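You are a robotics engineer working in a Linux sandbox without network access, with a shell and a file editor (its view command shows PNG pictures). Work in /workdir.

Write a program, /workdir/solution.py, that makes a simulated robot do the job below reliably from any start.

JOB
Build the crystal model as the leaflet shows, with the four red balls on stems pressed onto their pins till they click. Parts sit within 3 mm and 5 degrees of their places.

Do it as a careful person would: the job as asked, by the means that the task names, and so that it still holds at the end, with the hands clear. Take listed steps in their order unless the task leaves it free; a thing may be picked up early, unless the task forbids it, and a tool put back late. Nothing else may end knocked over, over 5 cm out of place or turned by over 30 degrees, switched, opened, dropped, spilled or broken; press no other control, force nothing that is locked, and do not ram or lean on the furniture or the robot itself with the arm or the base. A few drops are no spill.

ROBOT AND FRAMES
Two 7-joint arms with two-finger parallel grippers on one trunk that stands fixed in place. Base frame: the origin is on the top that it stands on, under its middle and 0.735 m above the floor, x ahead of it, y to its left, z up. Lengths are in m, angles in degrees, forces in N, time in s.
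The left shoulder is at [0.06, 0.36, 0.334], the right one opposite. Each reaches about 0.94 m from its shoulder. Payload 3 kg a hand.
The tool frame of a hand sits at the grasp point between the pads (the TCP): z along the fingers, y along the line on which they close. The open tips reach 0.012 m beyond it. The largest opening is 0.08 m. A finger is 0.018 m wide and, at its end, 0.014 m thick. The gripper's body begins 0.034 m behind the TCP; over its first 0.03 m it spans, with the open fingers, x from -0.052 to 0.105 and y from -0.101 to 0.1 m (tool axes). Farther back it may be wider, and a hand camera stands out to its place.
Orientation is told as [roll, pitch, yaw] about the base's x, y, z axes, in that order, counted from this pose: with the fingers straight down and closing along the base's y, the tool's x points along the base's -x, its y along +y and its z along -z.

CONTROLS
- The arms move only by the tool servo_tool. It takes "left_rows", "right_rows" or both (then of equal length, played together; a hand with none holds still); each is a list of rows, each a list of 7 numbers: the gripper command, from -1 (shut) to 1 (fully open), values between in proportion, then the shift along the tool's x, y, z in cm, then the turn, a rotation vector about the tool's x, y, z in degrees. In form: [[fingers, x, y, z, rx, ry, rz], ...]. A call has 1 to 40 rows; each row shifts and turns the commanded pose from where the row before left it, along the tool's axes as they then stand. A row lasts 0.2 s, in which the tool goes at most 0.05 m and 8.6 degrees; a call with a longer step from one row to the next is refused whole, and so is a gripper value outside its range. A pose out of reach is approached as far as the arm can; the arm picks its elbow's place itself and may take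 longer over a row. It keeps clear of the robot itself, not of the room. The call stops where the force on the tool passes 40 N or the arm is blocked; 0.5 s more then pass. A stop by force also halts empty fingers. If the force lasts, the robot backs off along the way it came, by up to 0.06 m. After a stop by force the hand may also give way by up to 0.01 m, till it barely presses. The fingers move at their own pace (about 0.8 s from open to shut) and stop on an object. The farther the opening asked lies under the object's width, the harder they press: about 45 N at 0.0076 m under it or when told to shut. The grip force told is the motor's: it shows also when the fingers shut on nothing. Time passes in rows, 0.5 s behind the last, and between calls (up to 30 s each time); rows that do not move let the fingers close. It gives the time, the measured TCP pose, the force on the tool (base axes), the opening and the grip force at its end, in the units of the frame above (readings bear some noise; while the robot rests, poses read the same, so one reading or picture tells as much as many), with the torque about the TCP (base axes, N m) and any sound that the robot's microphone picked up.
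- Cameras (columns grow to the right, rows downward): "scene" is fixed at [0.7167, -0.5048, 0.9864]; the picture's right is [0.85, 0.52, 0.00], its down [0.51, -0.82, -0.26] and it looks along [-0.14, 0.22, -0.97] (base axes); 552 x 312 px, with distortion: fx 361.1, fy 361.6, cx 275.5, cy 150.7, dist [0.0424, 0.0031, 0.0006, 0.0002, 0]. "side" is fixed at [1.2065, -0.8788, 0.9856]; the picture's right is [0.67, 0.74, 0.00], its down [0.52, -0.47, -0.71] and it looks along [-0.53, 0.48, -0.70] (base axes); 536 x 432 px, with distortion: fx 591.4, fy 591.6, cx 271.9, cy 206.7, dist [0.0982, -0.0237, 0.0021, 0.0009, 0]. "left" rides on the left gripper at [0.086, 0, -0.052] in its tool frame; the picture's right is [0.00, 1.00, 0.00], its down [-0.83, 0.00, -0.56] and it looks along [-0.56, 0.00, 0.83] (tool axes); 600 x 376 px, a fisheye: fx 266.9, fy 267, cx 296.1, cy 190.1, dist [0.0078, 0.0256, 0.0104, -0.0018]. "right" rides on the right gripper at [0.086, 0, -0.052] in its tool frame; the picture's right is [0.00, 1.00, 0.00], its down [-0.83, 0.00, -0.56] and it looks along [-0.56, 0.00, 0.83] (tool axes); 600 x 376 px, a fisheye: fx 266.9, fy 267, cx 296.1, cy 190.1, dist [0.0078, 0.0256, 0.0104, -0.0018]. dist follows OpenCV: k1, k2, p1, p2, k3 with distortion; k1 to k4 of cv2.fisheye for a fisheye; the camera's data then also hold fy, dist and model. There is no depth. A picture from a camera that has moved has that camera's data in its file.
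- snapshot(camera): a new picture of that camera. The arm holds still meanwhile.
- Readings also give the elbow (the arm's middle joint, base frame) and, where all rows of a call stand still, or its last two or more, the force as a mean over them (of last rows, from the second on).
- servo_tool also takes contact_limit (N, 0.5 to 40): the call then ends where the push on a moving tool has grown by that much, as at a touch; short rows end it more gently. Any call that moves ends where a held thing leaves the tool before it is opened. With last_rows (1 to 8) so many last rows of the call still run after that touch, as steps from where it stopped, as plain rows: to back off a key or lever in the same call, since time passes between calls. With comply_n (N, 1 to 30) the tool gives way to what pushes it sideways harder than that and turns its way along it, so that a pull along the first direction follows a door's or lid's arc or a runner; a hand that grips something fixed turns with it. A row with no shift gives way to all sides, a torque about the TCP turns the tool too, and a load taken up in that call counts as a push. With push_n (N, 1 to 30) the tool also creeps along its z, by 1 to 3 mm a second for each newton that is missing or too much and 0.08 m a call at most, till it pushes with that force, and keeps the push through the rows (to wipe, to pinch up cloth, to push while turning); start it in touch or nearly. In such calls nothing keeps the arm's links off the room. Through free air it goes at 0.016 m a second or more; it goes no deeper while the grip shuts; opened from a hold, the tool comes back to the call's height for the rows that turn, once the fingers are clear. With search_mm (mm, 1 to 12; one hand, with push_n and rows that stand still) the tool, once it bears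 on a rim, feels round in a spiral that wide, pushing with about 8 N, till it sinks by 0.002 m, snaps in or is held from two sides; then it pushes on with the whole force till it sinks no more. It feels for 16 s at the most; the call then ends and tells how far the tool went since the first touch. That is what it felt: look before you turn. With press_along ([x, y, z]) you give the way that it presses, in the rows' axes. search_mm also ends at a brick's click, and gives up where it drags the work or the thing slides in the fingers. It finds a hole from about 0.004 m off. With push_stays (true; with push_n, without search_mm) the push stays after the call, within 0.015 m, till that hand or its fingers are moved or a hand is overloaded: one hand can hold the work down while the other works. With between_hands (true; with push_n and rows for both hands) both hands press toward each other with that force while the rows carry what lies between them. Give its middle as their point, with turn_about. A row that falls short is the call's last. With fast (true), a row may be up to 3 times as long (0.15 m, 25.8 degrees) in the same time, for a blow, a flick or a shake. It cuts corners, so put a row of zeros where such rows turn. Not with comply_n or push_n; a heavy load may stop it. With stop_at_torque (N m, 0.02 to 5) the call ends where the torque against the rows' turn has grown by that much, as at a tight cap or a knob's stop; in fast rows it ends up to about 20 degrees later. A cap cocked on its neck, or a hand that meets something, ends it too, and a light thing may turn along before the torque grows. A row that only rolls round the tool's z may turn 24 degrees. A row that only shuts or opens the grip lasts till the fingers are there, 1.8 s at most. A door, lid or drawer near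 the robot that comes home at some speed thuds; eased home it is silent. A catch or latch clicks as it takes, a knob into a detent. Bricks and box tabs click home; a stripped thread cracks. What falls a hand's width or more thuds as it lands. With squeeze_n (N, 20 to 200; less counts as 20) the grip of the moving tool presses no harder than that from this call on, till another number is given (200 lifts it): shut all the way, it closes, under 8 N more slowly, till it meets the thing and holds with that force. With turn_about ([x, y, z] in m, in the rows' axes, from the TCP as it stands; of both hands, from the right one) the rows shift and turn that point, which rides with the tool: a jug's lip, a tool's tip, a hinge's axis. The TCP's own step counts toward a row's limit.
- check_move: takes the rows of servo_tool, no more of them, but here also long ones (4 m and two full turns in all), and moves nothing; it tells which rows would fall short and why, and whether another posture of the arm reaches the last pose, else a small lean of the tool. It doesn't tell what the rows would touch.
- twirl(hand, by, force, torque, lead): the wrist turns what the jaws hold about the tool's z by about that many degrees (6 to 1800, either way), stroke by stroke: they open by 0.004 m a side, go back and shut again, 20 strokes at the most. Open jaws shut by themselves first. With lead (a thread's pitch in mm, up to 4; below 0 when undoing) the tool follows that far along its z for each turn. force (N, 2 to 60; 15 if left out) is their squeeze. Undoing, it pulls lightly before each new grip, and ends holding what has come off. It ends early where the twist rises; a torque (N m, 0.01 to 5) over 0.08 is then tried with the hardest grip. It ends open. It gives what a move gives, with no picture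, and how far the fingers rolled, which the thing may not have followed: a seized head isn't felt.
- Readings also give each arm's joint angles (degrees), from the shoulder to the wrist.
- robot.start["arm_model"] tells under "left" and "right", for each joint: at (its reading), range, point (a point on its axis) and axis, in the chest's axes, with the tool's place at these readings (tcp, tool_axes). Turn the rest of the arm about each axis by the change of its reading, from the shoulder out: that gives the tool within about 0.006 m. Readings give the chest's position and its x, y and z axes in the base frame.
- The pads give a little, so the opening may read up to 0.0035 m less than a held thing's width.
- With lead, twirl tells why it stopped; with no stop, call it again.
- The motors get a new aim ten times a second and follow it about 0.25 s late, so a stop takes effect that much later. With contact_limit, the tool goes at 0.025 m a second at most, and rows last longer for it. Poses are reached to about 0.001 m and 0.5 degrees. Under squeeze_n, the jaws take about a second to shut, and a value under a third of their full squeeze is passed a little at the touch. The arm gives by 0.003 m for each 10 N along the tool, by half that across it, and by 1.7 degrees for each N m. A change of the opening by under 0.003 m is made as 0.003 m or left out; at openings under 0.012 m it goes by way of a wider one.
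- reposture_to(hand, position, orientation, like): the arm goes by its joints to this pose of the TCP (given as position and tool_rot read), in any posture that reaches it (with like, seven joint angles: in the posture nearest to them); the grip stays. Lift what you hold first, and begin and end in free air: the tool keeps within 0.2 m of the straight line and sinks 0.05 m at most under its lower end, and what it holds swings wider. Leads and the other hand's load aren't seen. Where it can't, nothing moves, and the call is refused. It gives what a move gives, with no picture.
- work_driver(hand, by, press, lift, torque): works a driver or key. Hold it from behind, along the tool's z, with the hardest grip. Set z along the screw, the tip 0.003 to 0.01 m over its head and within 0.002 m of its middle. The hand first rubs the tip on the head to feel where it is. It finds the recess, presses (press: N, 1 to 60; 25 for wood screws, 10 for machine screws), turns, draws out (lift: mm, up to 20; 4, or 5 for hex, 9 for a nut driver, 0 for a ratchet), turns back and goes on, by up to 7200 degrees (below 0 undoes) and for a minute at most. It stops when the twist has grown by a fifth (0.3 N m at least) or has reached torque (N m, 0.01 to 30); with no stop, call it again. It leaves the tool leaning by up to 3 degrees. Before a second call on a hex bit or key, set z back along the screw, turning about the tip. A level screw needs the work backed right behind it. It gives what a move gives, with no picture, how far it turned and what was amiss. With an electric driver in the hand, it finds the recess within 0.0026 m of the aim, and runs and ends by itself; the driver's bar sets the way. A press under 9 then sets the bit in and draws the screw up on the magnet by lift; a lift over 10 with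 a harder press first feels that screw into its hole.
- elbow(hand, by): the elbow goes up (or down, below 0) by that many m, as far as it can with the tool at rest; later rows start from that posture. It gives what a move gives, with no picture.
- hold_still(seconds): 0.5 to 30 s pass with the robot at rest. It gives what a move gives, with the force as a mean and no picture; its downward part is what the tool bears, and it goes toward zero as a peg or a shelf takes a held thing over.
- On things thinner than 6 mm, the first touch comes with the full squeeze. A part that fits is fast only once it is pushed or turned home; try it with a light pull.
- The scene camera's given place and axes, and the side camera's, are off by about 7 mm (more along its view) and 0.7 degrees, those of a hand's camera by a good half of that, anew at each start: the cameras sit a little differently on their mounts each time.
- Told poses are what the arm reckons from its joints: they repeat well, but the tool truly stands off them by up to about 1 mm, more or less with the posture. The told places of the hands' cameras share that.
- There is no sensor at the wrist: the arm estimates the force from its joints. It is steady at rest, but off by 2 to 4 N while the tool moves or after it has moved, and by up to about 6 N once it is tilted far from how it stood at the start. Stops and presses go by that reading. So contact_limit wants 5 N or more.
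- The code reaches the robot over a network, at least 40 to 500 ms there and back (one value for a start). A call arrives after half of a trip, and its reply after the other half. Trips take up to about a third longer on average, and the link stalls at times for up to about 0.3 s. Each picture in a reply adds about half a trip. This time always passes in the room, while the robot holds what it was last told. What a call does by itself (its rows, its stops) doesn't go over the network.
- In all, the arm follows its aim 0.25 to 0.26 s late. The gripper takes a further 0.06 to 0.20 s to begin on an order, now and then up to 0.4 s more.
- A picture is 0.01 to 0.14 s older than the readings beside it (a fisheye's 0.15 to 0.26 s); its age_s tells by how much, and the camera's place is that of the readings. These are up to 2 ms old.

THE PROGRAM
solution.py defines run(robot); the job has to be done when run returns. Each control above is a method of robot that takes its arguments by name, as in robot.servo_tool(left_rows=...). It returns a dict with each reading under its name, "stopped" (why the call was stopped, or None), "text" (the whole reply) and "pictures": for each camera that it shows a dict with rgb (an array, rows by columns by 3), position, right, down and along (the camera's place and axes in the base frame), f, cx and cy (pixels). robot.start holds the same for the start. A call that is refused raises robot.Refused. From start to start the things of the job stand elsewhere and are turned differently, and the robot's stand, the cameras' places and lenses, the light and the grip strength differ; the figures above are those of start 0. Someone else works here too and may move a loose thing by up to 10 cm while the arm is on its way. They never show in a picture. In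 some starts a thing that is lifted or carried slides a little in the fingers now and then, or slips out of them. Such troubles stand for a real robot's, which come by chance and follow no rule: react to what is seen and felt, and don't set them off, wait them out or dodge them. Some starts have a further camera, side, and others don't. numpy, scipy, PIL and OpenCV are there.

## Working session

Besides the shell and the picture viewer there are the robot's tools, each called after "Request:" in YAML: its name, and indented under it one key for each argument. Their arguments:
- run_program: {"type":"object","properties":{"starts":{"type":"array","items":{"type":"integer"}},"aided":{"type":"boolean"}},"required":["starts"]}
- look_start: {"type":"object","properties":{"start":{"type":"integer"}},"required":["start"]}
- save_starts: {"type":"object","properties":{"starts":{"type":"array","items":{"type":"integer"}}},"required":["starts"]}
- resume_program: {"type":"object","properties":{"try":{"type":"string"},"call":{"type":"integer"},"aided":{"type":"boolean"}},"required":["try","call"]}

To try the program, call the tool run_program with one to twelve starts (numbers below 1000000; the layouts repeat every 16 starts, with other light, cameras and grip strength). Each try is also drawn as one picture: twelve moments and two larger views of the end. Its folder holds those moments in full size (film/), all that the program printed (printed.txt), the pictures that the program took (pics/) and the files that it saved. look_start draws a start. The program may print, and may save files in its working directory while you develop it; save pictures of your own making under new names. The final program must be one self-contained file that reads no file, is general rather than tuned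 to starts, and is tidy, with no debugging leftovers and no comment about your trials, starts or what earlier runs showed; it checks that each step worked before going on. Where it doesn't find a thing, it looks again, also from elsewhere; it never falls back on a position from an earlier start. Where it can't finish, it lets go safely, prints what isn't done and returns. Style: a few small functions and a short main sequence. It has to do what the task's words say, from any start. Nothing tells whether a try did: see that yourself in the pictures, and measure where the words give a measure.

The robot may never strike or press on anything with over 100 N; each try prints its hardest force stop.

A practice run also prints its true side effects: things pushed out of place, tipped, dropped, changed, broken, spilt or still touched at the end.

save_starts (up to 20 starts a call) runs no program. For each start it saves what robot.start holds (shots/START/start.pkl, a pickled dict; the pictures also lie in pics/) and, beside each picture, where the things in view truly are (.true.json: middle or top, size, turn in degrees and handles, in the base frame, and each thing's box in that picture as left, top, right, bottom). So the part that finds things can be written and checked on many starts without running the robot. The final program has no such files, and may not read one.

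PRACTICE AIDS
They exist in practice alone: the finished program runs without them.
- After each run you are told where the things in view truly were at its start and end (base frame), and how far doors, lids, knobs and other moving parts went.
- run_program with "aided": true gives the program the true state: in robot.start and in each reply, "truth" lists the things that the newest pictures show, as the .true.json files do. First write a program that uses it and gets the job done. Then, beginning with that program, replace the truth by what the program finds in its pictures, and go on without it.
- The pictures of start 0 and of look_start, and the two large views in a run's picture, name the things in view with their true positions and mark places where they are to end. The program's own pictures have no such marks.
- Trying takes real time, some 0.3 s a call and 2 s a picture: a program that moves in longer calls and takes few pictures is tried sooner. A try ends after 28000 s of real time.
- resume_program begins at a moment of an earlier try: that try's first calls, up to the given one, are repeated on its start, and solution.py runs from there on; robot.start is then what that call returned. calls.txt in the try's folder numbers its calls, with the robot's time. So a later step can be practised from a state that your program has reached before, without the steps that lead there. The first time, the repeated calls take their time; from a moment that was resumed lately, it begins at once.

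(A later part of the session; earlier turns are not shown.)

```bash
cd /workdir; for s in 0 15 5; do echo == $s; grep -v '#' runs/009_start$s/log.txt | cut -c1-170 | tail -25; done
```

```text
== 0
    radius [171.2]
    shut [0.19 0.20 0.28] [-0.70 -0.30 0.40]
    grip [0.81 0.55 0.61] axis [0.09 -0.74 0.03] share 0.538 gap 13.2
  setting 1.63 0.0575 0.141
    grip [0.87 0.72 1.1] axis [0.15 0.09 0.06] share 0.374 gap 13.2
    plate [-0.19 -0.31] -0.0095 share 0.829
    miss [0.73 0.09 -12.5] [-0.04 0.06 0.27]
    down to 143 of 142 [-0.40 -2.4 1.2]
== 6 red ball on a stem Post(x=0.0, y=0.055, tip=0.034) t 209
  plan red ball on a stem [394.2 -174.1 82.0] [44.1 0.0 0.0] short 0 cost 3.88 room 23.5 [84.9 23.5 128.0 62.0]
    hover [0.16 0.22 -0.00] share 0.747 q [26.7 -5.9 2.6 159.6 0.70 26.2 -15.5]
    radius [156.9]
    shut [0.99 0.17 -0.50] [-1.0 0.90 1.1]
    grip [0.89 0.91 -1.1] axis [0.19 -0.37 -0.00] share 0.881 gap 30.1
  setting 4.58 45 0.096
    grip [1.1 0.86 -1.2] axis [0.09 -0.15 -0.00] share 0.821 gap 30.1
    plate [0.10 0.07] 0.0681 share 0.873
    miss [-0.00 0.47 0.31] [0.25 -0.07 0.09]
    grip [1.4 0.93 -1.00] axis [0.42 0.04 0.00] share 0.714 gap 30.1
    plate [0.07 0.31] -0.102 share 0.952
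    miss [0.94 0.35 -0.62] [-0.25 -0.01 0.50]
    down to 97.9 of 96 [-1.7 -0.90 1.1]
    press 2 [-2.5 -0.90 4.7] None
    move [551.4 -183.2 92.4] [44.9 0.34 0.75] miss [0.43 0.13 4.2] [-0.12 -0.14 -0.05] None None [-4.0 -1.2 13.0] [22.5 19.5 -2.6 132.4 3.0 28.6 -27.4]
real time 349 cpu 32.3
== 15
    grip [1.6 0.24 1.1] axis [0.23 -0.82 0.08] share 0.674 gap 13.4
  setting 1.36 0.0757 0.141
    grip [2.5 0.07 0.39] axis [0.12 -0.19 0.04] share 0.609 gap 13.4
    plate [-0.25 -0.56] 0.0222 share 0.887
    miss [0.42 -0.07 -14.0] [0.08 0.11 0.20]
    down to 142 of 142 [-4.6 0.30 1.4]
== 6 red ball on a stem Post(x=0.0, y=0.055, tip=0.034) t 212
  plan red ball on a stem [401.4 -292.0 82.0] [41.3 0.0 0.0] short 0 cost 4.23 room 20.1 [51.0 20.1 121.2 62.0]
    hover [-0.07 0.21 0.01] share 0.886 q [9.1 -11.1 2.5 165.7 1.1 25.4 -30.5]
    radius [158.9]
    shut [-0.05 -0.07 -0.11] [0.40 0.10 0.40]
    grip [0.69 0.36 -0.40] axis [0.13 -0.47 -0.00] share 0.759 gap 30
  setting 4.46 45.1 0.096
    grip [0.88 0.45 -0.45] axis [-0.03 0.01 -0.00] share 0.774 gap 30
    plate [0.09 0.20] -0.00906 share 0.903
    miss [0.37 -1.5 0.34] [-0.30 -0.33 0.10]
    grip [0.89 0.34 -0.95] axis [-0.07 -0.04 -0.00] share 0.857 gap 30
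    plate [0.21 0.57] -0.106 share 0.978
    miss [0.80 0.45 -0.96] [0.20 0.11 -0.17]
    move [550.5 -184.2 96.0] [45.1 0.41 0.03] miss [0.20 -0.35 1.2] [0.10 -0.11 -0.13] stopped in row 6 (right hand): the force on the tool changed None [0.40 0.30 1.1] [
    down to 98.2 of 96 [0.40 0.30 1.1]
    press 2 [-1.0 -0.10 5.3] None
    press 4 [-2.4 0.40 11.7] None
    move [550.7 -184.6 91.2] [45.2 0.30 -0.10] miss [0.20 0.70 4.9] [0.0 -0.40 0.0] None snap [-2.7 0.50 17.2] [13.4 19.4 5.9 133.1 -4.3 27.5 -22.4]
real time 361 cpu 31.8
== 5
    radius [170.9]
    shut [0.00 0.56 -0.11] [-1.7 -0.40 -1.0]
    grip [0.04 0.61 0.48] axis [-0.16 -0.19 -0.09] share 0.634 gap 13.4
  setting 1.98 -0.0807 0.151
    grip [0.18 0.33 -0.03] axis [0.41 0.27 0.24] share 0.659 gap 13.4
    plate [0.33 -0.53] 0.0439 share 0.836
    miss [-0.17 -0.52 -12.8] [-0.08 -0.28 0.33]
    down to 153 of 152 [-1.3 -0.60 0.20]
== 6 red ball on a stem Post(x=0.0, y=0.055, tip=0.034) t 245
  plan red ball on a stem [359.3 -277.8 82.0] [45.4 0.0 0.0] short 0 cost 4.63 room 13.9 [13.9 19.9 96.3 62.0]
    hover [-0.21 0.28 0.01] share 0.775 q [21.6 -17.8 -8.1 172.1 -5.7 25.7 -26.4]
    radius [157.7]
    shut [0.10 0.68 0.29] [-0.10 -0.70 -0.50]
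    grip [0.39 0.66 -0.18] axis [-0.08 -0.37 -0.00] share 0.807 gap 30
  setting 4.15 45 0.096
    grip [0.62 1.0 -0.18] axis [0.08 -0.03 0.00] share 0.831 gap 30
    plate [-0.47 0.26] 0.00855 share 0.916
    miss [-0.06 -0.24 0.01] [-0.04 0.21 0.21]
    grip [0.75 0.62 -0.46] axis [0.17 -0.08 0.00] share 0.783 gap 30
    plate [0.34 0.41] -0.0137 share 0.967
    miss [1.5 1.4 -1.5] [-0.04 0.29 0.37]
    down to 98 of 96 [0.60 -1.5 1.6]
    press 2 [-1.1 -0.80 6.8] None
    move [550.3 -184.9 93.0] [45.0 0.54 0.14] miss [1.1 0.37 4.2] [0.12 -0.24 0.06] None None [-0.50 -0.30 12.7] [25.7 19.3 -5.6 132.8 4.0 28.4 -28.2]
real time 381 cpu 31.2
```

```bash
cd /workdir; cat src/a_head.py src/b_vision.py
```

```text
"""Builds the crystal model of the leaflet with the right arm, guided by that hand's camera.

Lengths are in metres. A tool pose is (x, y, z, yaw, tilt, roll), with the angles in degrees.
"""
import heapq
from collections import namedtuple
from dataclasses import dataclass, field

import cv2
import numpy as np
from scipy import ndimage
from scipy.optimize import least_squares
from scipy.spatial.transform import Rotation

# ---------------------------------------------------------------- the kit

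PLATE_HALF, PLATE_TOP, TRAY_TOP = 0.090, 0.020, 0.008
ROD_RADIUS, TUBE_RADIUS, STALK_RADIUS, BORE_RADIUS = 0.003, 0.007, 0.0066, 0.004

# A part's origin is where it is gripped. Its ball's centre, its top and its foot count from there along its axis.
Kind = namedtuple('Kind', 'name colour radius centre top foot width')
GREEN = Kind('green ball', 'green', 0.0207, 0.0, 0.019, -0.019, 0.041)
RED = Kind('red ball', 'red', 0.0157, 0.0, 0.0135, -0.0135, 0.031)
BLUE = Kind('blue ball', 'blue', 0.017, -0.0315, 0.010, -0.073, 0.014)
STEM = Kind('red ball on a stem', 'red', 0.0157, 0.0, 0.0155, -0.074, 0.031)
TUBE = Kind('spacer tube', 'white', 0.0, 0.0, 0.014, -0.058, 0.014)

# A post is a rod or pin of the base plate: its place on the plate and the height of its tip.
Post = namedtuple('Post', 'x y tip')
CENTRE = [Post(0.0, 0.0, 0.1645)]
CORNERS = [Post(0.055 * x, 0.055 * y, 0.170) for x, y in ((-1, 1), (1, 1), (-1, -1), (1, -1))]
PINS = [Post(0.055 * x, 0.055 * y, 0.034) for x, y in ((0, 1), (-1, 0), (1, 0), (0, -1))]

# The leaflet's steps, in order: which part goes on which post, and the height at which its origin ends.
Slot = namedtuple('Slot', 'kind post height')
STEPS = [(RED, CENTRE, 0.041), (GREEN, CORNERS, 0.041), (BLUE, CENTRE, 0.1275), (STEM, PINS, 0.096),
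         (TUBE, CORNERS, 0.118), (RED, CENTRE, 0.151), (GREEN, CORNERS, 0.151)]
SLOTS = [Slot(kind, post, height) for kind, posts, height in STEPS for post in posts]


class Setback(Exception):
    """A step did not go as planned."""


# ---------------------------------------------------------------- geometry

UP = np.array([0.0, 0.0, 1.0])
DOWN = np.diag([-1.0, 1.0, -1.0])


def length(v):
    return np.linalg.norm(v, axis=-1)


def unit(v):
    return v / (length(v)[..., None] + 1e-12)


def around(axis, count):
    """Unit vectors evenly spread round the axis."""
    u = unit(np.cross(axis, [0.31, 0.87, 0.39]))
    angle = np.linspace(0, 2 * np.pi, count, endpoint=False)[:, None]
    return np.cos(angle) * u + np.sin(angle) * np.cross(axis, u)


def on_plate(plate, x, y, z):
    """Base-frame points for coordinates on the plate, whose pose is (x, y, angle in radians)."""
    c, s = np.cos(plate[2]), np.sin(plate[2])
    return np.stack(np.broadcast_arrays(plate[0] + c * x - s * y, plate[1] + s * x + c * y, z), -1)


def frame(pose):
    """The tool's axes, as columns."""
    return Rotation.from_euler('ZYX', pose[3:], degrees=True).as_matrix() @ DOWN


def wrapped(yaw):
    """The yaw within the turn that the wrist can make."""
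    return (yaw + 130) % 360 - 130


def at_height(pose, z):
    return np.r_[pose[:2], z, pose[3:]]


def waypoints(poses, step, turn):
    """Poses along the straight pieces between the given ones, no more than a step and a turn apart."""
    way = [poses[0]]
    for goal in poses[1:]:
        change = goal - way[-1]
        count = int(max(length(change[:3]) / step, abs(change[3:]).sum() / turn)) + 1
        way.extend(np.linspace(way[-1], goal, count + 1)[1:])
    return way


@dataclass(eq=False)
class Part:
    kind: Kind
    at: np.ndarray
    axis: np.ndarray

    def point(self, height):
        return self.at + np.multiply.outer(height, self.axis)

    def in_tool(self, pose):
        return Part(self.kind, (self.at - pose[:3]) @ frame(pose), self.axis @ frame(pose))

    def in_room(self, pose):
        return Part(self.kind, pose[:3] + frame(pose) @ self.at, frame(pose) @ self.axis)

    def spheres(self):
        """Rows of centre and radius that fill the part."""
        kind = self.kind
        shaft = self.point(np.linspace(kind.foot + TUBE_RADIUS, kind.top - TUBE_RADIUS, 12))
        return np.vstack([sized(shaft, TUBE_RADIUS), sized(self.point(kind.centre), kind.radius)])


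def sized(points, radius):
    points = np.reshape(points, (-1, 3))
    return np.c_[points, np.broadcast_to(radius, len(points))]


# ---------------------------------------------------------------- pictures and outline fitting

# Channel mixes that are high inside a thing and low outside it. White parts have none: any edge counts.
CONTRAST = {'green': (-0.5, 1, -0.5), 'red': (1, -1.6, 0.6), 'blue': (-0.5, -0.5, 1), 'dark': (-0.3, -0.4, -0.3)}


class View:
    """A picture of the hand's fisheye camera. The mount is the shift and turn of the camera from its told seat."""

    def __init__(self, picture, mount):
        self.picture = picture
        self.rgb = picture['rgb'].astype(np.float32)
        self.light = 255 * (self.rgb / 255) ** 1.4
        self.focal = np.array([picture['f'], picture['fy']])
        self.middle = np.array([picture['cx'], picture['cy']])
        self.told = Rotation.from_matrix(np.array([picture[k] for k in ('right', 'down', 'along')]).T).as_matrix()
        self.seat(mount)

    def seat(self, mount):
        self.eye = self.picture['position'] + self.told @ mount[:3]
        self.axes = self.told @ Rotation.from_rotvec(mount[3:]).as_matrix()

    def stretch(self, angle):
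        return np.polyval([*self.picture['dist'][::-1], 1], angle ** 2)

    def pixel(self, points):
        local = (points - self.eye) @ self.axes
        angle = np.minimum(np.arctan2(length(local[..., :2]), local[..., 2]), 1.5)[..., None]
        return self.middle + self.focal * unit(local[..., :2]) * angle * self.stretch(angle)

    def ray(self, pixels):
        flat = (pixels - self.middle) / self.focal
        angle = radius = length(flat)[..., None]
        for _ in range(8):
            angle = radius / self.stretch(angle)
        return np.concatenate([unit(flat) * np.sin(angle), np.cos(angle)], -1) @ self.axes.T

    def shows(self, pixels):
        """Whether pixels lie in the lens's circle and above the strip that the gripper's body covers."""
        rows, columns = self.rgb.shape[:2]
        inside = (pixels > 3).all(-1) & (pixels < [columns - 4, rows - 14]).all(-1)
        return inside & (length((pixels - self.middle) / self.focal) < 1.1)

    def mask(self, colour):
        r, g, b = np.moveaxis(cv2.GaussianBlur(self.rgb, (0, 0), 0.6), -1, 0)
        return {'green': (g > 1.3 * r + 4) & (g > 1.15 * b + 4),
                'red': (r > 1.6 * g + 8) & (r > 1.5 * b) & (g < 1.5 * b + 12),
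                'blue': (b > 1.3 * g + 6) & (b > 1.5 * r)}[colour]


def sample(image, pixels):
    if image.ndim == 3:
        return np.stack([sample(image[..., k], pixels) for k in range(3)], -1)
    return ndimage.map_coordinates(image, [pixels[..., 1], pixels[..., 0]], order=1, mode='nearest')


# An outline is a list of pieces: points, outward normals, which of the points can be seen, and the colour inside.

def ball_outline(kind, centre, eye):
    sight = unit(centre - eye)
    normals = around(sight, 48)
    sine = min(kind.radius / length(centre - eye), 0.9)
    return centre + kind.radius * (normals * np.sqrt(1 - sine ** 2) - sight * sine), normals, np.ones(48, bool), kind.colour


def shaft_outline(spine, radius, eye, colour='white'):
    side = unit(np.cross(spine[1] - spine[0], spine[0] - eye))
    normals = np.repeat([side, -side], len(spine), axis=0)
    return np.vstack([spine, spine]) + radius * normals, normals, np.ones(len(normals), bool), colour


def end_outline(part, height, eye):
    """The half of a shaft's rim that stands against the background."""
    normals = around(part.axis, 24)
    points = part.point(height) + TUBE_RADIUS * normals
    facing = np.sign(height) * (eye - points) @ part.axis > 0
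    near = (unit(eye - points) * normals).sum(1) > 0
    return points, normals, facing != near, 'blue' if part.kind is BLUE else 'white'


def bore_outline(part, height, eye):
    normals = around(part.axis, 16)
    points = part.point(height) + BORE_RADIUS * normals
    return points, normals, np.sign(height) * unit(eye - points) @ part.axis > 0.3, 'dark'


def part_outline(part, eye):
    kind, centre = part.kind, part.point(part.kind.centre)
    if kind is STEM:
        stalk = part.point(np.linspace(kind.foot + 0.002, -0.02, 12))
        pieces = [shaft_outline(stalk, STALK_RADIUS, eye), end_outline(part, kind.foot, eye)]
    else:
        pieces = [bore_outline(part, kind.top, eye), bore_outline(part, kind.foot, eye)]
    if kind in (TUBE, BLUE):
        shaft = part.point(np.linspace(kind.foot + 0.002, kind.top - 0.002, 12))
        pieces += [shaft_outline(shaft, TUBE_RADIUS, eye, kind.colour),
                   end_outline(part, kind.top, eye), end_outline(part, kind.foot, eye)]
    if kind is TUBE:
        return pieces
    for points, _, seen, colour in pieces:
        sight = unit(points - eye)
        behind = (((points - centre) * sight).sum(1) > 0) | (colour == kind.colour)
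        seen &= ~(behind & (length(np.cross(centre - eye, sight)) < kind.radius))
    return pieces + [ball_outline(kind, centre, eye)]


def plate_outline(plate, eye):
    """The plate's upper edges, where they stand against the table, and its rods."""
    pieces = []
    run = np.linspace(-0.92, 0.92, 32) * PLATE_HALF
    for x, y in ((1, 0), (0, 1), (-1, 0), (0, -1)):
        normal = on_plate((0, 0, plate[2]), x, y, 0.0)
        seen = (eye[:2] - plate[:2]) @ normal[:2] < PLATE_HALF
        points = on_plate(plate, x * PLATE_HALF + y * run, y * PLATE_HALF + x * run, PLATE_TOP)
        pieces.append((points, np.tile(normal, (32, 1)), np.full(32, seen), 'dark'))
    for post in CENTRE + CORNERS:
        pieces.append(shaft_outline(on_plate(plate, post.x, post.y, np.linspace(0.05, post.tip - 0.003, 14)), ROD_RADIUS, eye))
    return pieces


def unhidden(outline, eye, spheres):
    """The outline less the points that lie in or behind the spheres."""
    for points, _, seen, _ in outline:
        sights, towards = unit(points - eye), spheres[:, :3] - eye
        nearest = np.clip(sights @ towards.T, 0, length(points - eye)[:, None])
        seen &= (length(towards - nearest[..., None] * sights[:, None]) > spheres[:, 3] + 0.001).all(1)
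    return outline


def edge_profiles(view, piece, reach):
    """Edge strength along the picture normals of an outline piece, out to `reach` pixels either way."""
    points, normals, seen, colour = piece
    pixels = view.pixel(points)
    ways = unit(view.pixel(points + 1e-4 * normals) - pixels)
    steps = np.arange(-reach - 1.25, reach + 1.3, 0.5)
    colours = sample(view.light, pixels[:, None] + ways[:, None] * steps[:, None])
    change = colours[:, :-3] - colours[:, 3:]
    strength = change @ CONTRAST[colour] if colour in CONTRAST and reach > 2 else length(change) * 0.6
    return pixels, ways, seen & view.shows(pixels), strength / (colours.mean((1, 2))[:, None] + 45)


def find_edges(view, outline, reach):
    """For each outline point: the nearest strong edge, its normal, whether there is one, and whether it is in view."""
    found = []
    for piece in outline:
        pixels, ways, seen, strength = edge_profiles(view, piece, reach)
        offsets = (np.arange(strength.shape[1]) - (strength.shape[1] - 1) / 2) * 0.5
        best = (strength * (1 - 0.4 * (offsets / reach) ** 2))[:, 1:-1].argmax(1) + 1
        left, peak, right = (strength[np.arange(len(best)), best + k] for k in (-1, 0, 1))
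        shift = offsets[best] + 0.25 * np.clip((right - left) / np.maximum(2 * peak - left - right, 1e-6), -2, 2)
        sharp = (peak > 0.045) & (peak > 0.97 * np.maximum(left, right))
        found.append((pixels + ways * shift[:, None], ways, seen & sharp, seen))
    return [np.concatenate(column) for column in zip(*found)]


def edge_errors(view, outline, edges):
    targets, ways, found, _ = edges
    return ((view.pixel(np.concatenate([piece[0] for piece in outline])) - targets) * ways).sum(1)[found]


def fit_outline(outline_of, start, spread, views, reaches, cover=np.zeros((0, 4))):
    """Moves the parameters until the outline lies on the pictures' edges. Gives them and the share that does."""
    values = np.array(start, float)
    for reach in reaches:
        edges = [find_edges(view, unhidden(outline_of(values, view.eye), view.eye, cover), reach) for view in views]

        def errors(x):
            return [edge_errors(view, outline_of(x, view.eye), e) for view, e in zip(views, edges)]

        def costs(x):
            pixels = np.concatenate(errors(x))
            return np.r_[pixels / (1 + (4 * pixels / reach) ** 2) ** 0.45, (x - start) / spread]

        values = least_squares(costs, values, x_scale=spread, max_nfev=12).x
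    close = sum((abs(error) < 1).sum() for error in errors(values))
    return values, close / max(sum(e[3].sum() for e in edges), 24)


def fit_part(part, views, shift, lean, reaches, axes=np.eye(3), **options):
    """The part where the pictures show it. Shift (along the axes) and lean tell how far it may be from the guess."""
    u, v = around(part.axis, 4)[:2]

    def posed(x):
        return Part(part.kind, part.at + axes @ x[:3], unit(part.axis + x[3] * u + x[4] * v))

    spread = np.r_[np.broadcast_to(shift, 3), lean, lean]
    values, share = fit_outline(lambda x, eye: part_outline(posed(x), eye), np.zeros(5), spread, views, reaches, **options)
    return posed(values), share


def fit_ball(kind, centre, views, reaches):
    return fit_outline(lambda x, eye: [ball_outline(kind, x, eye)], centre, np.full(3, 0.03), views, reaches)


def fit_plate(plate, views, reaches, **options):
    return fit_outline(plate_outline, plate, np.array([0.002, 0.002, 0.01]), views, reaches, **options)
```

```bash
cd /workdir; cat src/c_find.py src/d_plan.py
```

```text
# ---------------------------------------------------------------- finding things

Leaflet = namedtuple('Leaflet', 'foot axes left right length')


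def ball_sights(view, kind, least_share):
    """Centres of the balls of a kind that one picture shows, their distances judged by their size."""
    patches = ndimage.binary_fill_holes(view.mask(kind.colour)).astype(np.uint8)
    depth = cv2.distanceTransform(patches, cv2.DIST_L2, cv2.DIST_MASK_PRECISE)
    centres = []
    for row, column in np.argwhere((depth > 7) & (depth == ndimage.maximum_filter(depth, 15))):
        guess = view.eye + kind.radius * view.focal[0] / depth[row, column] * view.ray(np.array([column, row]))
        if -0.04 < guess[2] < 0.2 and all(length(guess - centre) > 0.015 for centre in centres):
            centre, share = fit_ball(kind, guess, [view], (4, 2))
            if share > least_share:
                centres.append(centre)
    return centres


def gather(sights, within):
    """Groups of (view, point, ...) sights that agree on a place, the largest first."""
    groups = []
    while sights:
        group = max(([b for b in sights if length(a[1] - b[1]) < within] for a in sights), key=len)
        groups.append(group)
        sights = [a for a in sights if not any(a is b for b in group)]
    return [group for group in groups if len(group) > 1]


def calibrate(views):
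    """The camera's true seat on the hand: the one for which all pictures agree about the standing balls."""
    sights = []
    for kind in (GREEN, RED, STEM):
        height = TRAY_TOP - kind.foot
        for view in views:
            for centre in ball_sights(view, kind, 0.85):
                ray = unit(centre - view.eye)
                if abs(centre[2] - height) < 0.02:
                    sights.append((view, view.eye + ray * (height - view.eye[2]) / ray[2], ray @ view.axes))
    groups = gather(sights, 0.025)
    if len(groups) < 5:
        raise Setback('too few balls are in sight to check the camera by')
    start = np.r_[np.zeros(6), np.ravel([group[0][1] for group in groups])]
    spread = np.r_[[0.005] * 3, [0.01] * 3, [0.05, 0.05, 0.0004] * len(groups)]

    def errors(x):
        for view in views:
            view.seat(x[:6])
        misses = [(unit(place - view.eye) @ view.axes - ray) / 0.0015
                  for place, group in zip(x[6:].reshape(-1, 3), groups) for view, _, ray in group]
        return np.concatenate([*misses, (x - start) / spread])

    best = least_squares(errors, start, loss='soft_l1', x_scale=0.001).x
    log('calib', len(sights), len(groups), best[:3] * 1000, np.degrees(best[3:6]), np.median(length(errors(best)[:-len(best)].reshape(-1, 3))) * 1.5)  #DEV
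    return best[:6]


def find_balls(views, kind):
    """Centres of all balls of a kind's colour and size that several pictures agree on."""
    centres = []
    for group in gather([(view, centre) for view in views for centre in ball_sights(view, kind, 0.45)], 0.015):
        centre, share = fit_ball(kind, np.median([c for _, c in group], axis=0), [view for view, _ in group], (4, 2))
        if share > 0.5 and all(length(centre - other) > 0.02 for other in centres):
            centres.append(centre)
    return centres


def table_grid(height, cell):
    """Points on a level plane over the part of the table that the arm works on."""
    x, y = np.meshgrid(np.arange(0.05, 1.1, cell), np.arange(-0.6, 0.1, cell))
    return np.stack([x, y, np.full_like(x, height)], -1)


def seen_from_above(view, image, grid):
    """The image laid on the grid, and where that is seen steeply enough to be of use."""
    pixels = view.pixel(grid)
    return sample(image, pixels), view.shows(pixels) & (unit(view.eye - grid)[..., 2] > 0.65)


def find_plate(views):
    """The pose of the dark square plate."""
    cell = 0.003
    grid = table_grid(PLATE_TOP, cell)
    dark, count = np.zeros(grid.shape[:2]), np.full(grid.shape[:2], 1e-6)
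    for view in views:
        red, seen = seen_from_above(view, view.rgb[..., 0], grid)
        dark += seen * (red < 0.62 * np.percentile(view.rgb[..., 0], 85))
        count += seen
    x, y = np.meshgrid(*[np.arange(-48, 49) * cell] * 2)
    guesses = []
    for angle in np.radians(np.arange(-44, 46, 2)):
        size = abs(on_plate((0, 0, -angle), x, y, 0.0)).max(-1)
        inner, rim = size < PLATE_HALF, abs(size - PLATE_HALF - 0.007) < 0.007
        score = cv2.filter2D(dark / count, -1, inner / inner.sum() - rim / rim.sum())
        guesses.append((score.max(), *grid.reshape(-1, 3)[score.argmax(), :2], angle))
    plate, share = fit_plate(np.array(max(guesses)[1:]), views, (8, 4, 2))
    log('plate', plate[:2] * 1000, np.degrees(plate[2]), share)  #DEV
    if share < 0.3:
        raise Setback('the base plate is not in sight')
    return plate


def find_standing_tubes(views):
    """Upright tubes, by the dark bore in the white ring of their tops."""
    grid = table_grid(TRAY_TOP + TUBE.top - TUBE.foot, 0.001)
    ring = cv2.circle(np.zeros((13, 13), np.uint8), (6, 6), 5, 1)
    score = np.zeros(grid.shape[:2])
    for view in views:
        light, seen = seen_from_above(view, view.rgb.min(-1), grid)
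        rim = cv2.erode(light, ring)
        score += seen * cv2.dilate(np.maximum(rim - light, 0) / (rim + 60), np.ones((3, 3)))
    score = cv2.GaussianBlur(score, (0, 0), 1)
    tubes = []
    for place in grid[(score > 0.7) & (score == ndimage.maximum_filter(score, 15))]:
        near = [view for view in views if unit(view.eye - place)[2] > 0.65]
        tube, share = fit_part(Part(TUBE, place - TUBE.top * UP, UP), near, (0.002, 0.002, 1e-5), 1e-4, (3, 2))
        log('   tube', place * 1000, score[length(grid - place) < 1e-6], share)  #DEV
        if share > 0.4:
            tubes.append(tube)
    return tubes


def matched_points(views):
    """Points in the room, from features that successive pictures share."""
    sift, points = cv2.SIFT_create(), []
    features = [(view, *sift.detectAndCompute(view.picture['rgb'], None)) for view in views]
    for (first, spots, marks), (second, other_spots, other_marks) in zip(features, features[1:]):
        for match, rival in cv2.BFMatcher().knnMatch(marks, other_marks, k=2):
            if match.distance < 0.8 * rival.distance:
                one = first.ray(np.array(spots[match.queryIdx].pt))
                two = second.ray(np.array(other_spots[match.trainIdx].pt))
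                ways = np.array([one, -two, unit(np.cross(one, two))]).T
                distance, _, miss = np.linalg.lstsq(ways, second.eye - first.eye, rcond=None)[0]
                if distance > 0.12 and abs(miss) < 0.003 and one @ two < 0.99:
                    points.append(first.eye + distance * one)
    return np.reshape(points, (-1, 3))


def find_leaflet(views, plate):
    """The leaning card near the plate: a point on its foot, its axes (along, up its slope, normal) and its extent."""
    points = matched_points(views)
    points = points[(length(points[:, :2] - plate[:2]) < 0.45) & (abs(points[:, 2] - 0.16) < 0.15)]
    best, random = [], np.random.default_rng(0)
    for _ in range(2000 if len(points) > 15 else 0):
        a, b, c = points[random.choice(len(points), 3, replace=False)]
        normal = unit(np.cross(b - a, c - a))
        inliers = points[abs((points - a) @ normal) < 0.003]
        if 0.2 < abs(normal[2]) < 0.85 and len(inliers) > len(best):
            best = inliers
    if len(best) < 15:
        raise Setback('the leaflet is not in sight')
    middle = best.mean(0)
    normal = np.linalg.svd(best - middle)[2][2]
    normal *= np.sign(normal[2])
    along = unit(np.cross(UP, normal))
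    slope = np.cross(normal, along)
    foot = middle - slope * middle[2] / slope[2]
    sideways, upward = ((best - foot) @ np.array([along, slope]).T).T
    log('leaflet', len(best), foot, normal, sideways.min(), sideways.max(), upward.max())  #DEV
    return Leaflet(foot, np.array([along, slope, normal]), sideways.min() - 0.03, sideways.max() + 0.03, upward.max() + 0.03)


def on_leaflet(leaflet, point):
    """Whether the point is on or behind the card, as its printed balls are."""
    sideways, _, out = leaflet.axes @ (point - leaflet.foot)
    return leaflet.left < sideways < leaflet.right and out < 0.005


def find_parts(views, leaflet):
    parts = find_standing_tubes(views)
    for kind in (GREEN, RED, BLUE):
        for centre in find_balls(views, kind):
            log('  ', kind.name, centre * 1000)  #DEV
            for option in (kind, STEM) if kind is RED else (kind,):
                if abs(centre[2] - (TRAY_TOP + option.centre - option.foot)) < 0.004:
                    parts.append(Part(option, np.r_[centre[:2], TRAY_TOP - option.foot], UP))
    return [part for part in parts if not on_leaflet(leaflet, part.at)]


# ---------------------------------------------------------------- the arm's shape, and planning

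SHOULDER = np.array([0.06, -0.36, 0.334])
UPPER_ARM, FOREARM = 0.3266, 0.3928
LEAST_ROOM, AMPLE_ROOM = 0.003, 0.010
GRASP_PLAY, RELEASE_PLAY, HOVER = 0.016, 0.008, 0.06
TILTS = [(tilt, 0) for tilt in (0, 10, 20, 30, 35, 39, 42, 45, 50, 55, 60, 70)]
ROLLS = [(0, roll) for roll in (-30, -20, -15, -10, 10, 15, 20, 30)]

# The hand's body, rear body, bracket, camera, strut, handle and last link as boxes: x, y and z limits in the tool frame.
HAND_BOXES = np.array([[-22, 22, -104, 104, -50, -34], [-30, 30, -104, 104, -105, -50], [-52, -20, -17, 17, -81, -43],
                       [76, 112, -14, 14, -82, -47], [25, 85, -8, 8, -96, -62], [-32, 32, -85, 0, -150, -110],
                       [-44, 44, -44, 44, -260, -105]]) / 1000
FINGER_BOXES = np.array([[-10, 10, 0, 15, -8, 12], [-10, 10, 0, 26, -34, -8]]) / 1000
# Spheres of the wrist and forearm: from the wrist back along the forearm, along its hinge, toward the hand; radius.
ARM_SPHERES = np.array([[0, 0, 0, 56], [0, 75, 0, 56], [0, 10, 45, 56], [60, 92, 0, 35], [100, 86, 0, 35], [140, 80, 0, 35],
                        [180, 50, 0, 50], [220, 0, 0, 60], [270, 0, 0, 60], [320, 0, 0, 60]]) / 1000
OWN_BASE = np.array([[*SHOULDER[:2], z, 0.0985 if z < 0.14 else 0.07] for z in np.arange(0.01, 0.38, 0.02)])


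@dataclass
class Scene:
    """What is known about the table."""
    plate: np.ndarray
    leaflet: Leaflet
    loose: list
    built: list = field(default_factory=list)
    pegs: list = field(default_factory=list)

    def seated(self, slot):
        return Part(slot.kind, on_plate(self.plate, slot.post.x, slot.post.y, slot.height), UP)

    def obstacles(self, without=None):
        """Rows of centre and radius that stand for everything the arm must not touch."""
        side, card = np.linspace(-PLATE_HALF, PLATE_HALF, 11), self.leaflet
        sideways, upward = np.meshgrid(np.arange(card.left, card.right, 0.018), np.arange(0, card.length, 0.018))
        rows = [OWN_BASE, sized(on_plate(self.plate, *np.meshgrid(side, side), PLATE_TOP), 0.001), sized(self.pegs, 0.004),
                sized(card.foot + sideways[..., None] * card.axes[0] + upward[..., None] * card.axes[1], 0.004)]
        for post in CENTRE + CORNERS + PINS:
            rows.append(sized(on_plate(self.plate, post.x, post.y, np.arange(post.tip - 0.002, PLATE_TOP, -0.006)), ROD_RADIUS))
        return np.vstack(rows + [self.part_spheres(without)])

    def part_spheres(self, without=None):
        parts = [part for part in self.loose if part is not without] + [self.seated(slot) for slot in self.built]
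        return np.reshape([part.spheres() for part in parts], (-1, 4))


def azimuth(point):
    return np.degrees(np.arctan2(*(point[:2] - SHOULDER[:2])[::-1]))


def arm_shape(pose):
    """With the elbow up: the wrist's and forearm's spheres, the reach to spare, and the angles of joints 1, 3, 5, 7."""
    x, y, z = frame(pose).T
    turns = np.radians(np.arange(-110, 201, 2))[:, None]
    links = -np.cos(turns) * x - np.sin(turns) * y
    wrists, hinges = pose[:3] - 0.207 * z - 0.088 * links, np.cross(links, z)
    spans, lines = length(wrists - SHOULDER), unit(wrists - SHOULDER)
    bend = np.arccos(np.clip((FOREARM ** 2 + spans ** 2 - UPPER_ARM ** 2) / (2 * FOREARM * spans), -1, 1))[:, None] + 0.212
    lefts = unit(np.cross(UP, lines))
    forearms = lines * np.cos(bend) - np.cross(lines, lefts) * np.sin(bend)
    facing = (hinges * lefts).sum(1)
    misfit = abs((forearms * hinges).sum(1)) + ((links * forearms).sum(1) < -0.3) + (facing < -0.3)
    k = (misfit - 0.02 * facing).argmin()
    centres = wrists[k] + ARM_SPHERES[:, :3] @ [-forearms[k], hinges[k], links[k]]
    spare = min(UPPER_ARM + FOREARM + 0.002 - spans[k], spans[k] - 0.213) if misfit[k] < 0.04 else -1
    twist = np.arctan2(np.cross(lefts[k], hinges[k]) @ forearms[k], facing[k])
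    return sized(centres, ARM_SPHERES[:, 3]), spare, [azimuth(wrists[k]), 0, *np.degrees([twist, -turns[k, 0]])]


def room(pose, opening, obstacles, load=None, floor=TRAY_TOP):
    """The least distance that the hand, the arm and a carried part keep from the obstacles and from the reach's end."""
    spheres, spare, _ = arm_shape(pose)
    if spare < 0:
        return spare
    if load:
        spheres = np.vstack([spheres, load.in_room(pose).spheres()])
    fingers = FINGER_BOXES + np.array([0, 0, 1, 1, 0, 0]) * opening / 2
    boxes = np.vstack([HAND_BOXES, fingers, fingers * [1, 1, -1, -1, 1, 1]]).reshape(-1, 3, 2)
    middles, halves, axes = boxes.mean(2), np.ptp(boxes, axis=2) / 2, frame(pose)
    local = (obstacles[:, None, :3] - pose[:3]) @ axes
    hand = length(np.maximum(abs(local - middles) - halves, 0)) - obstacles[:, 3:]
    arm = length(obstacles[:, None, :3] - spheres[:, :3]) - obstacles[:, 3:] - spheres[:, 3]
    lowest = min((pose[2] + middles @ axes[2] - halves @ abs(axes[2])).min(), (spheres[:, 2] - spheres[:, 3]).min())
    global PARTS; PARTS = np.array([spare, hand.min(), arm.min(), lowest - floor]) * 1000, np.unravel_index(hand.argmin(), hand.shape)[1], obstacles[hand.min(1).argmin()] * 1000  #DEV
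    return min(spare, hand.min(), arm.min(), lowest - floor + 0.003)


def tightness(distance):
    """The cost of keeping only that distance."""
    return np.inf if distance < LEAST_ROOM else (400 * max(AMPLE_ROOM - distance, 0)) ** 2


def holding_upright(grip, place, yaw):
    """The tool pose that holds the gripped part upright with its origin at the place."""
    x, y, z = DOWN @ grip.axis
    pose = np.r_[0, 0, 0, wrapped(yaw), np.degrees([-np.arcsin(x), np.arctan2(y, z)])]
    return np.r_[place - frame(pose) @ grip.at, pose[3:]]


def entry_height(slot):
    """The height of a part's origin when its foot is level with the post's tip."""
    return slot.post.tip - slot.kind.foot


def plan_setting(scene, slot, grip, near_yaw):
    """The cost, the yaw and the height of the release for putting the gripped part on its post."""
    obstacles, place = scene.obstacles(), scene.seated(slot).at
    opening, threaded = slot.kind.width + RELEASE_PLAY, max(slot.height, slot.post.tip - 0.008)
    options = [(np.inf, 0.0, 0.0)]
    for yaw in wrapped(np.degrees(scene.plate[2]) + np.arange(0, 360, 15)):
        def room_at(z):
            return room(holding_upright(grip, np.r_[place[:2], z], yaw), opening, obstacles)

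        least = room_at(threaded)
        if least >= LEAST_ROOM:
            least = min(least, *map(room_at, np.linspace(threaded, 0.2 - slot.kind.foot, 7)[1:]))
            release = threaded
            while release > slot.height and room_at(max(release - 0.005, slot.height)) >= min(least, 0.007):
                release = max(release - 0.005, slot.height)
            options.append((tightness(least) + 30 * (release - slot.height) + 0.004 * abs(yaw - near_yaw), yaw, release))
    return min(options)


def grasp_options(scene, kind):
    """Tool poses for taking a loose part of the kind, each with a first cost. Some stop short of the part's middle."""
    for part in [part for part in scene.loose if part.kind is kind]:
        remoteness = 10 * abs(length(part.at[:2] - SHOULDER[:2]) - 0.5)
        for yaw in wrapped(azimuth(part.at) + np.arange(0, 360, 15)):
            for tilt, roll in TILTS + (ROLLS if kind is STEM else []):
                pose = np.r_[part.at, yaw, tilt, roll]
                ahead = np.r_[frame(pose) @ [0.42, 0, 0.91], 0, 0, 0]
                awkwardness = remoteness + 0.1 * tilt + 0.2 * abs(roll) + 0.002 * abs(yaw - 45)
                for short, cost in ((0, 0), (0.003, 2), (0.006, 6), (0.009, 13)):
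                    yield awkwardness + cost, part, pose - short * ahead


def plan_grasps(scene, slot):
    """Yields a loose part for the slot and the pose to take it in, the best first."""
    queue = [(cost, order, False, part, pose) for order, (cost, part, pose) in enumerate(grasp_options(scene, slot.kind))]
    heapq.heapify(queue)
    obstacles, settings = {part: scene.obstacles(part) for part in scene.loose}, {}
    while queue:
        cost, order, checked, part, pose = heapq.heappop(queue)
        if checked:
            log('  plan', slot.kind.name, part.at * 1000, pose[3:], 'short', length(part.at - pose[:3]) * 1000, 'cost', cost, 'room', 1000 * room(pose, slot.kind.width + GRASP_PLAY, obstacles[part]), PARTS[0])  #DEV
            yield part, pose
            continue
        least = 1
        for lift in (0, 0.015, 0.035, HOVER, 0.1, 0.15):
            if least >= LEAST_ROOM:
                least = min(least, room(at_height(pose, pose[2] + lift), slot.kind.width + GRASP_PLAY, obstacles[part]))
        if least >= LEAST_ROOM:
            grip = part.in_tool(pose)
            key = tuple(np.round(np.r_[grip.at * 10, grip.axis], 2))
            if key not in settings:
                settings[key] = plan_setting(scene, slot, grip, 45)[0]
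            if np.isfinite(settings[key]):
                heapq.heappush(queue, (cost + tightness(least) + settings[key], order, True, part, pose))


def turning_place(pose):
    """The pose moved to a distance from the shoulder at which the hand can turn freely."""
    out = pose[:2] - SHOULDER[:2]
    return np.r_[SHOULDER[:2] + unit(out) * np.clip(length(out), 0.36, 0.72), pose[2:]]


def route(scene, start, goal, opening, load=None, lowest=0.21):
    """Poses that lead up from the start, across at the lowest clear height and down to the goal."""
    obstacles = scene.obstacles()
    for height in lowest + np.arange(0, 0.16, 0.02):
        across = [at_height(pose, height) for pose in (start, turning_place(start), turning_place(goal), goal)]
        if all(not 0 <= room(pose, opening, obstacles, load) < 0.015 for pose in waypoints(across[1:3], 0.02, 10)):
            break
    return across + [goal]
```

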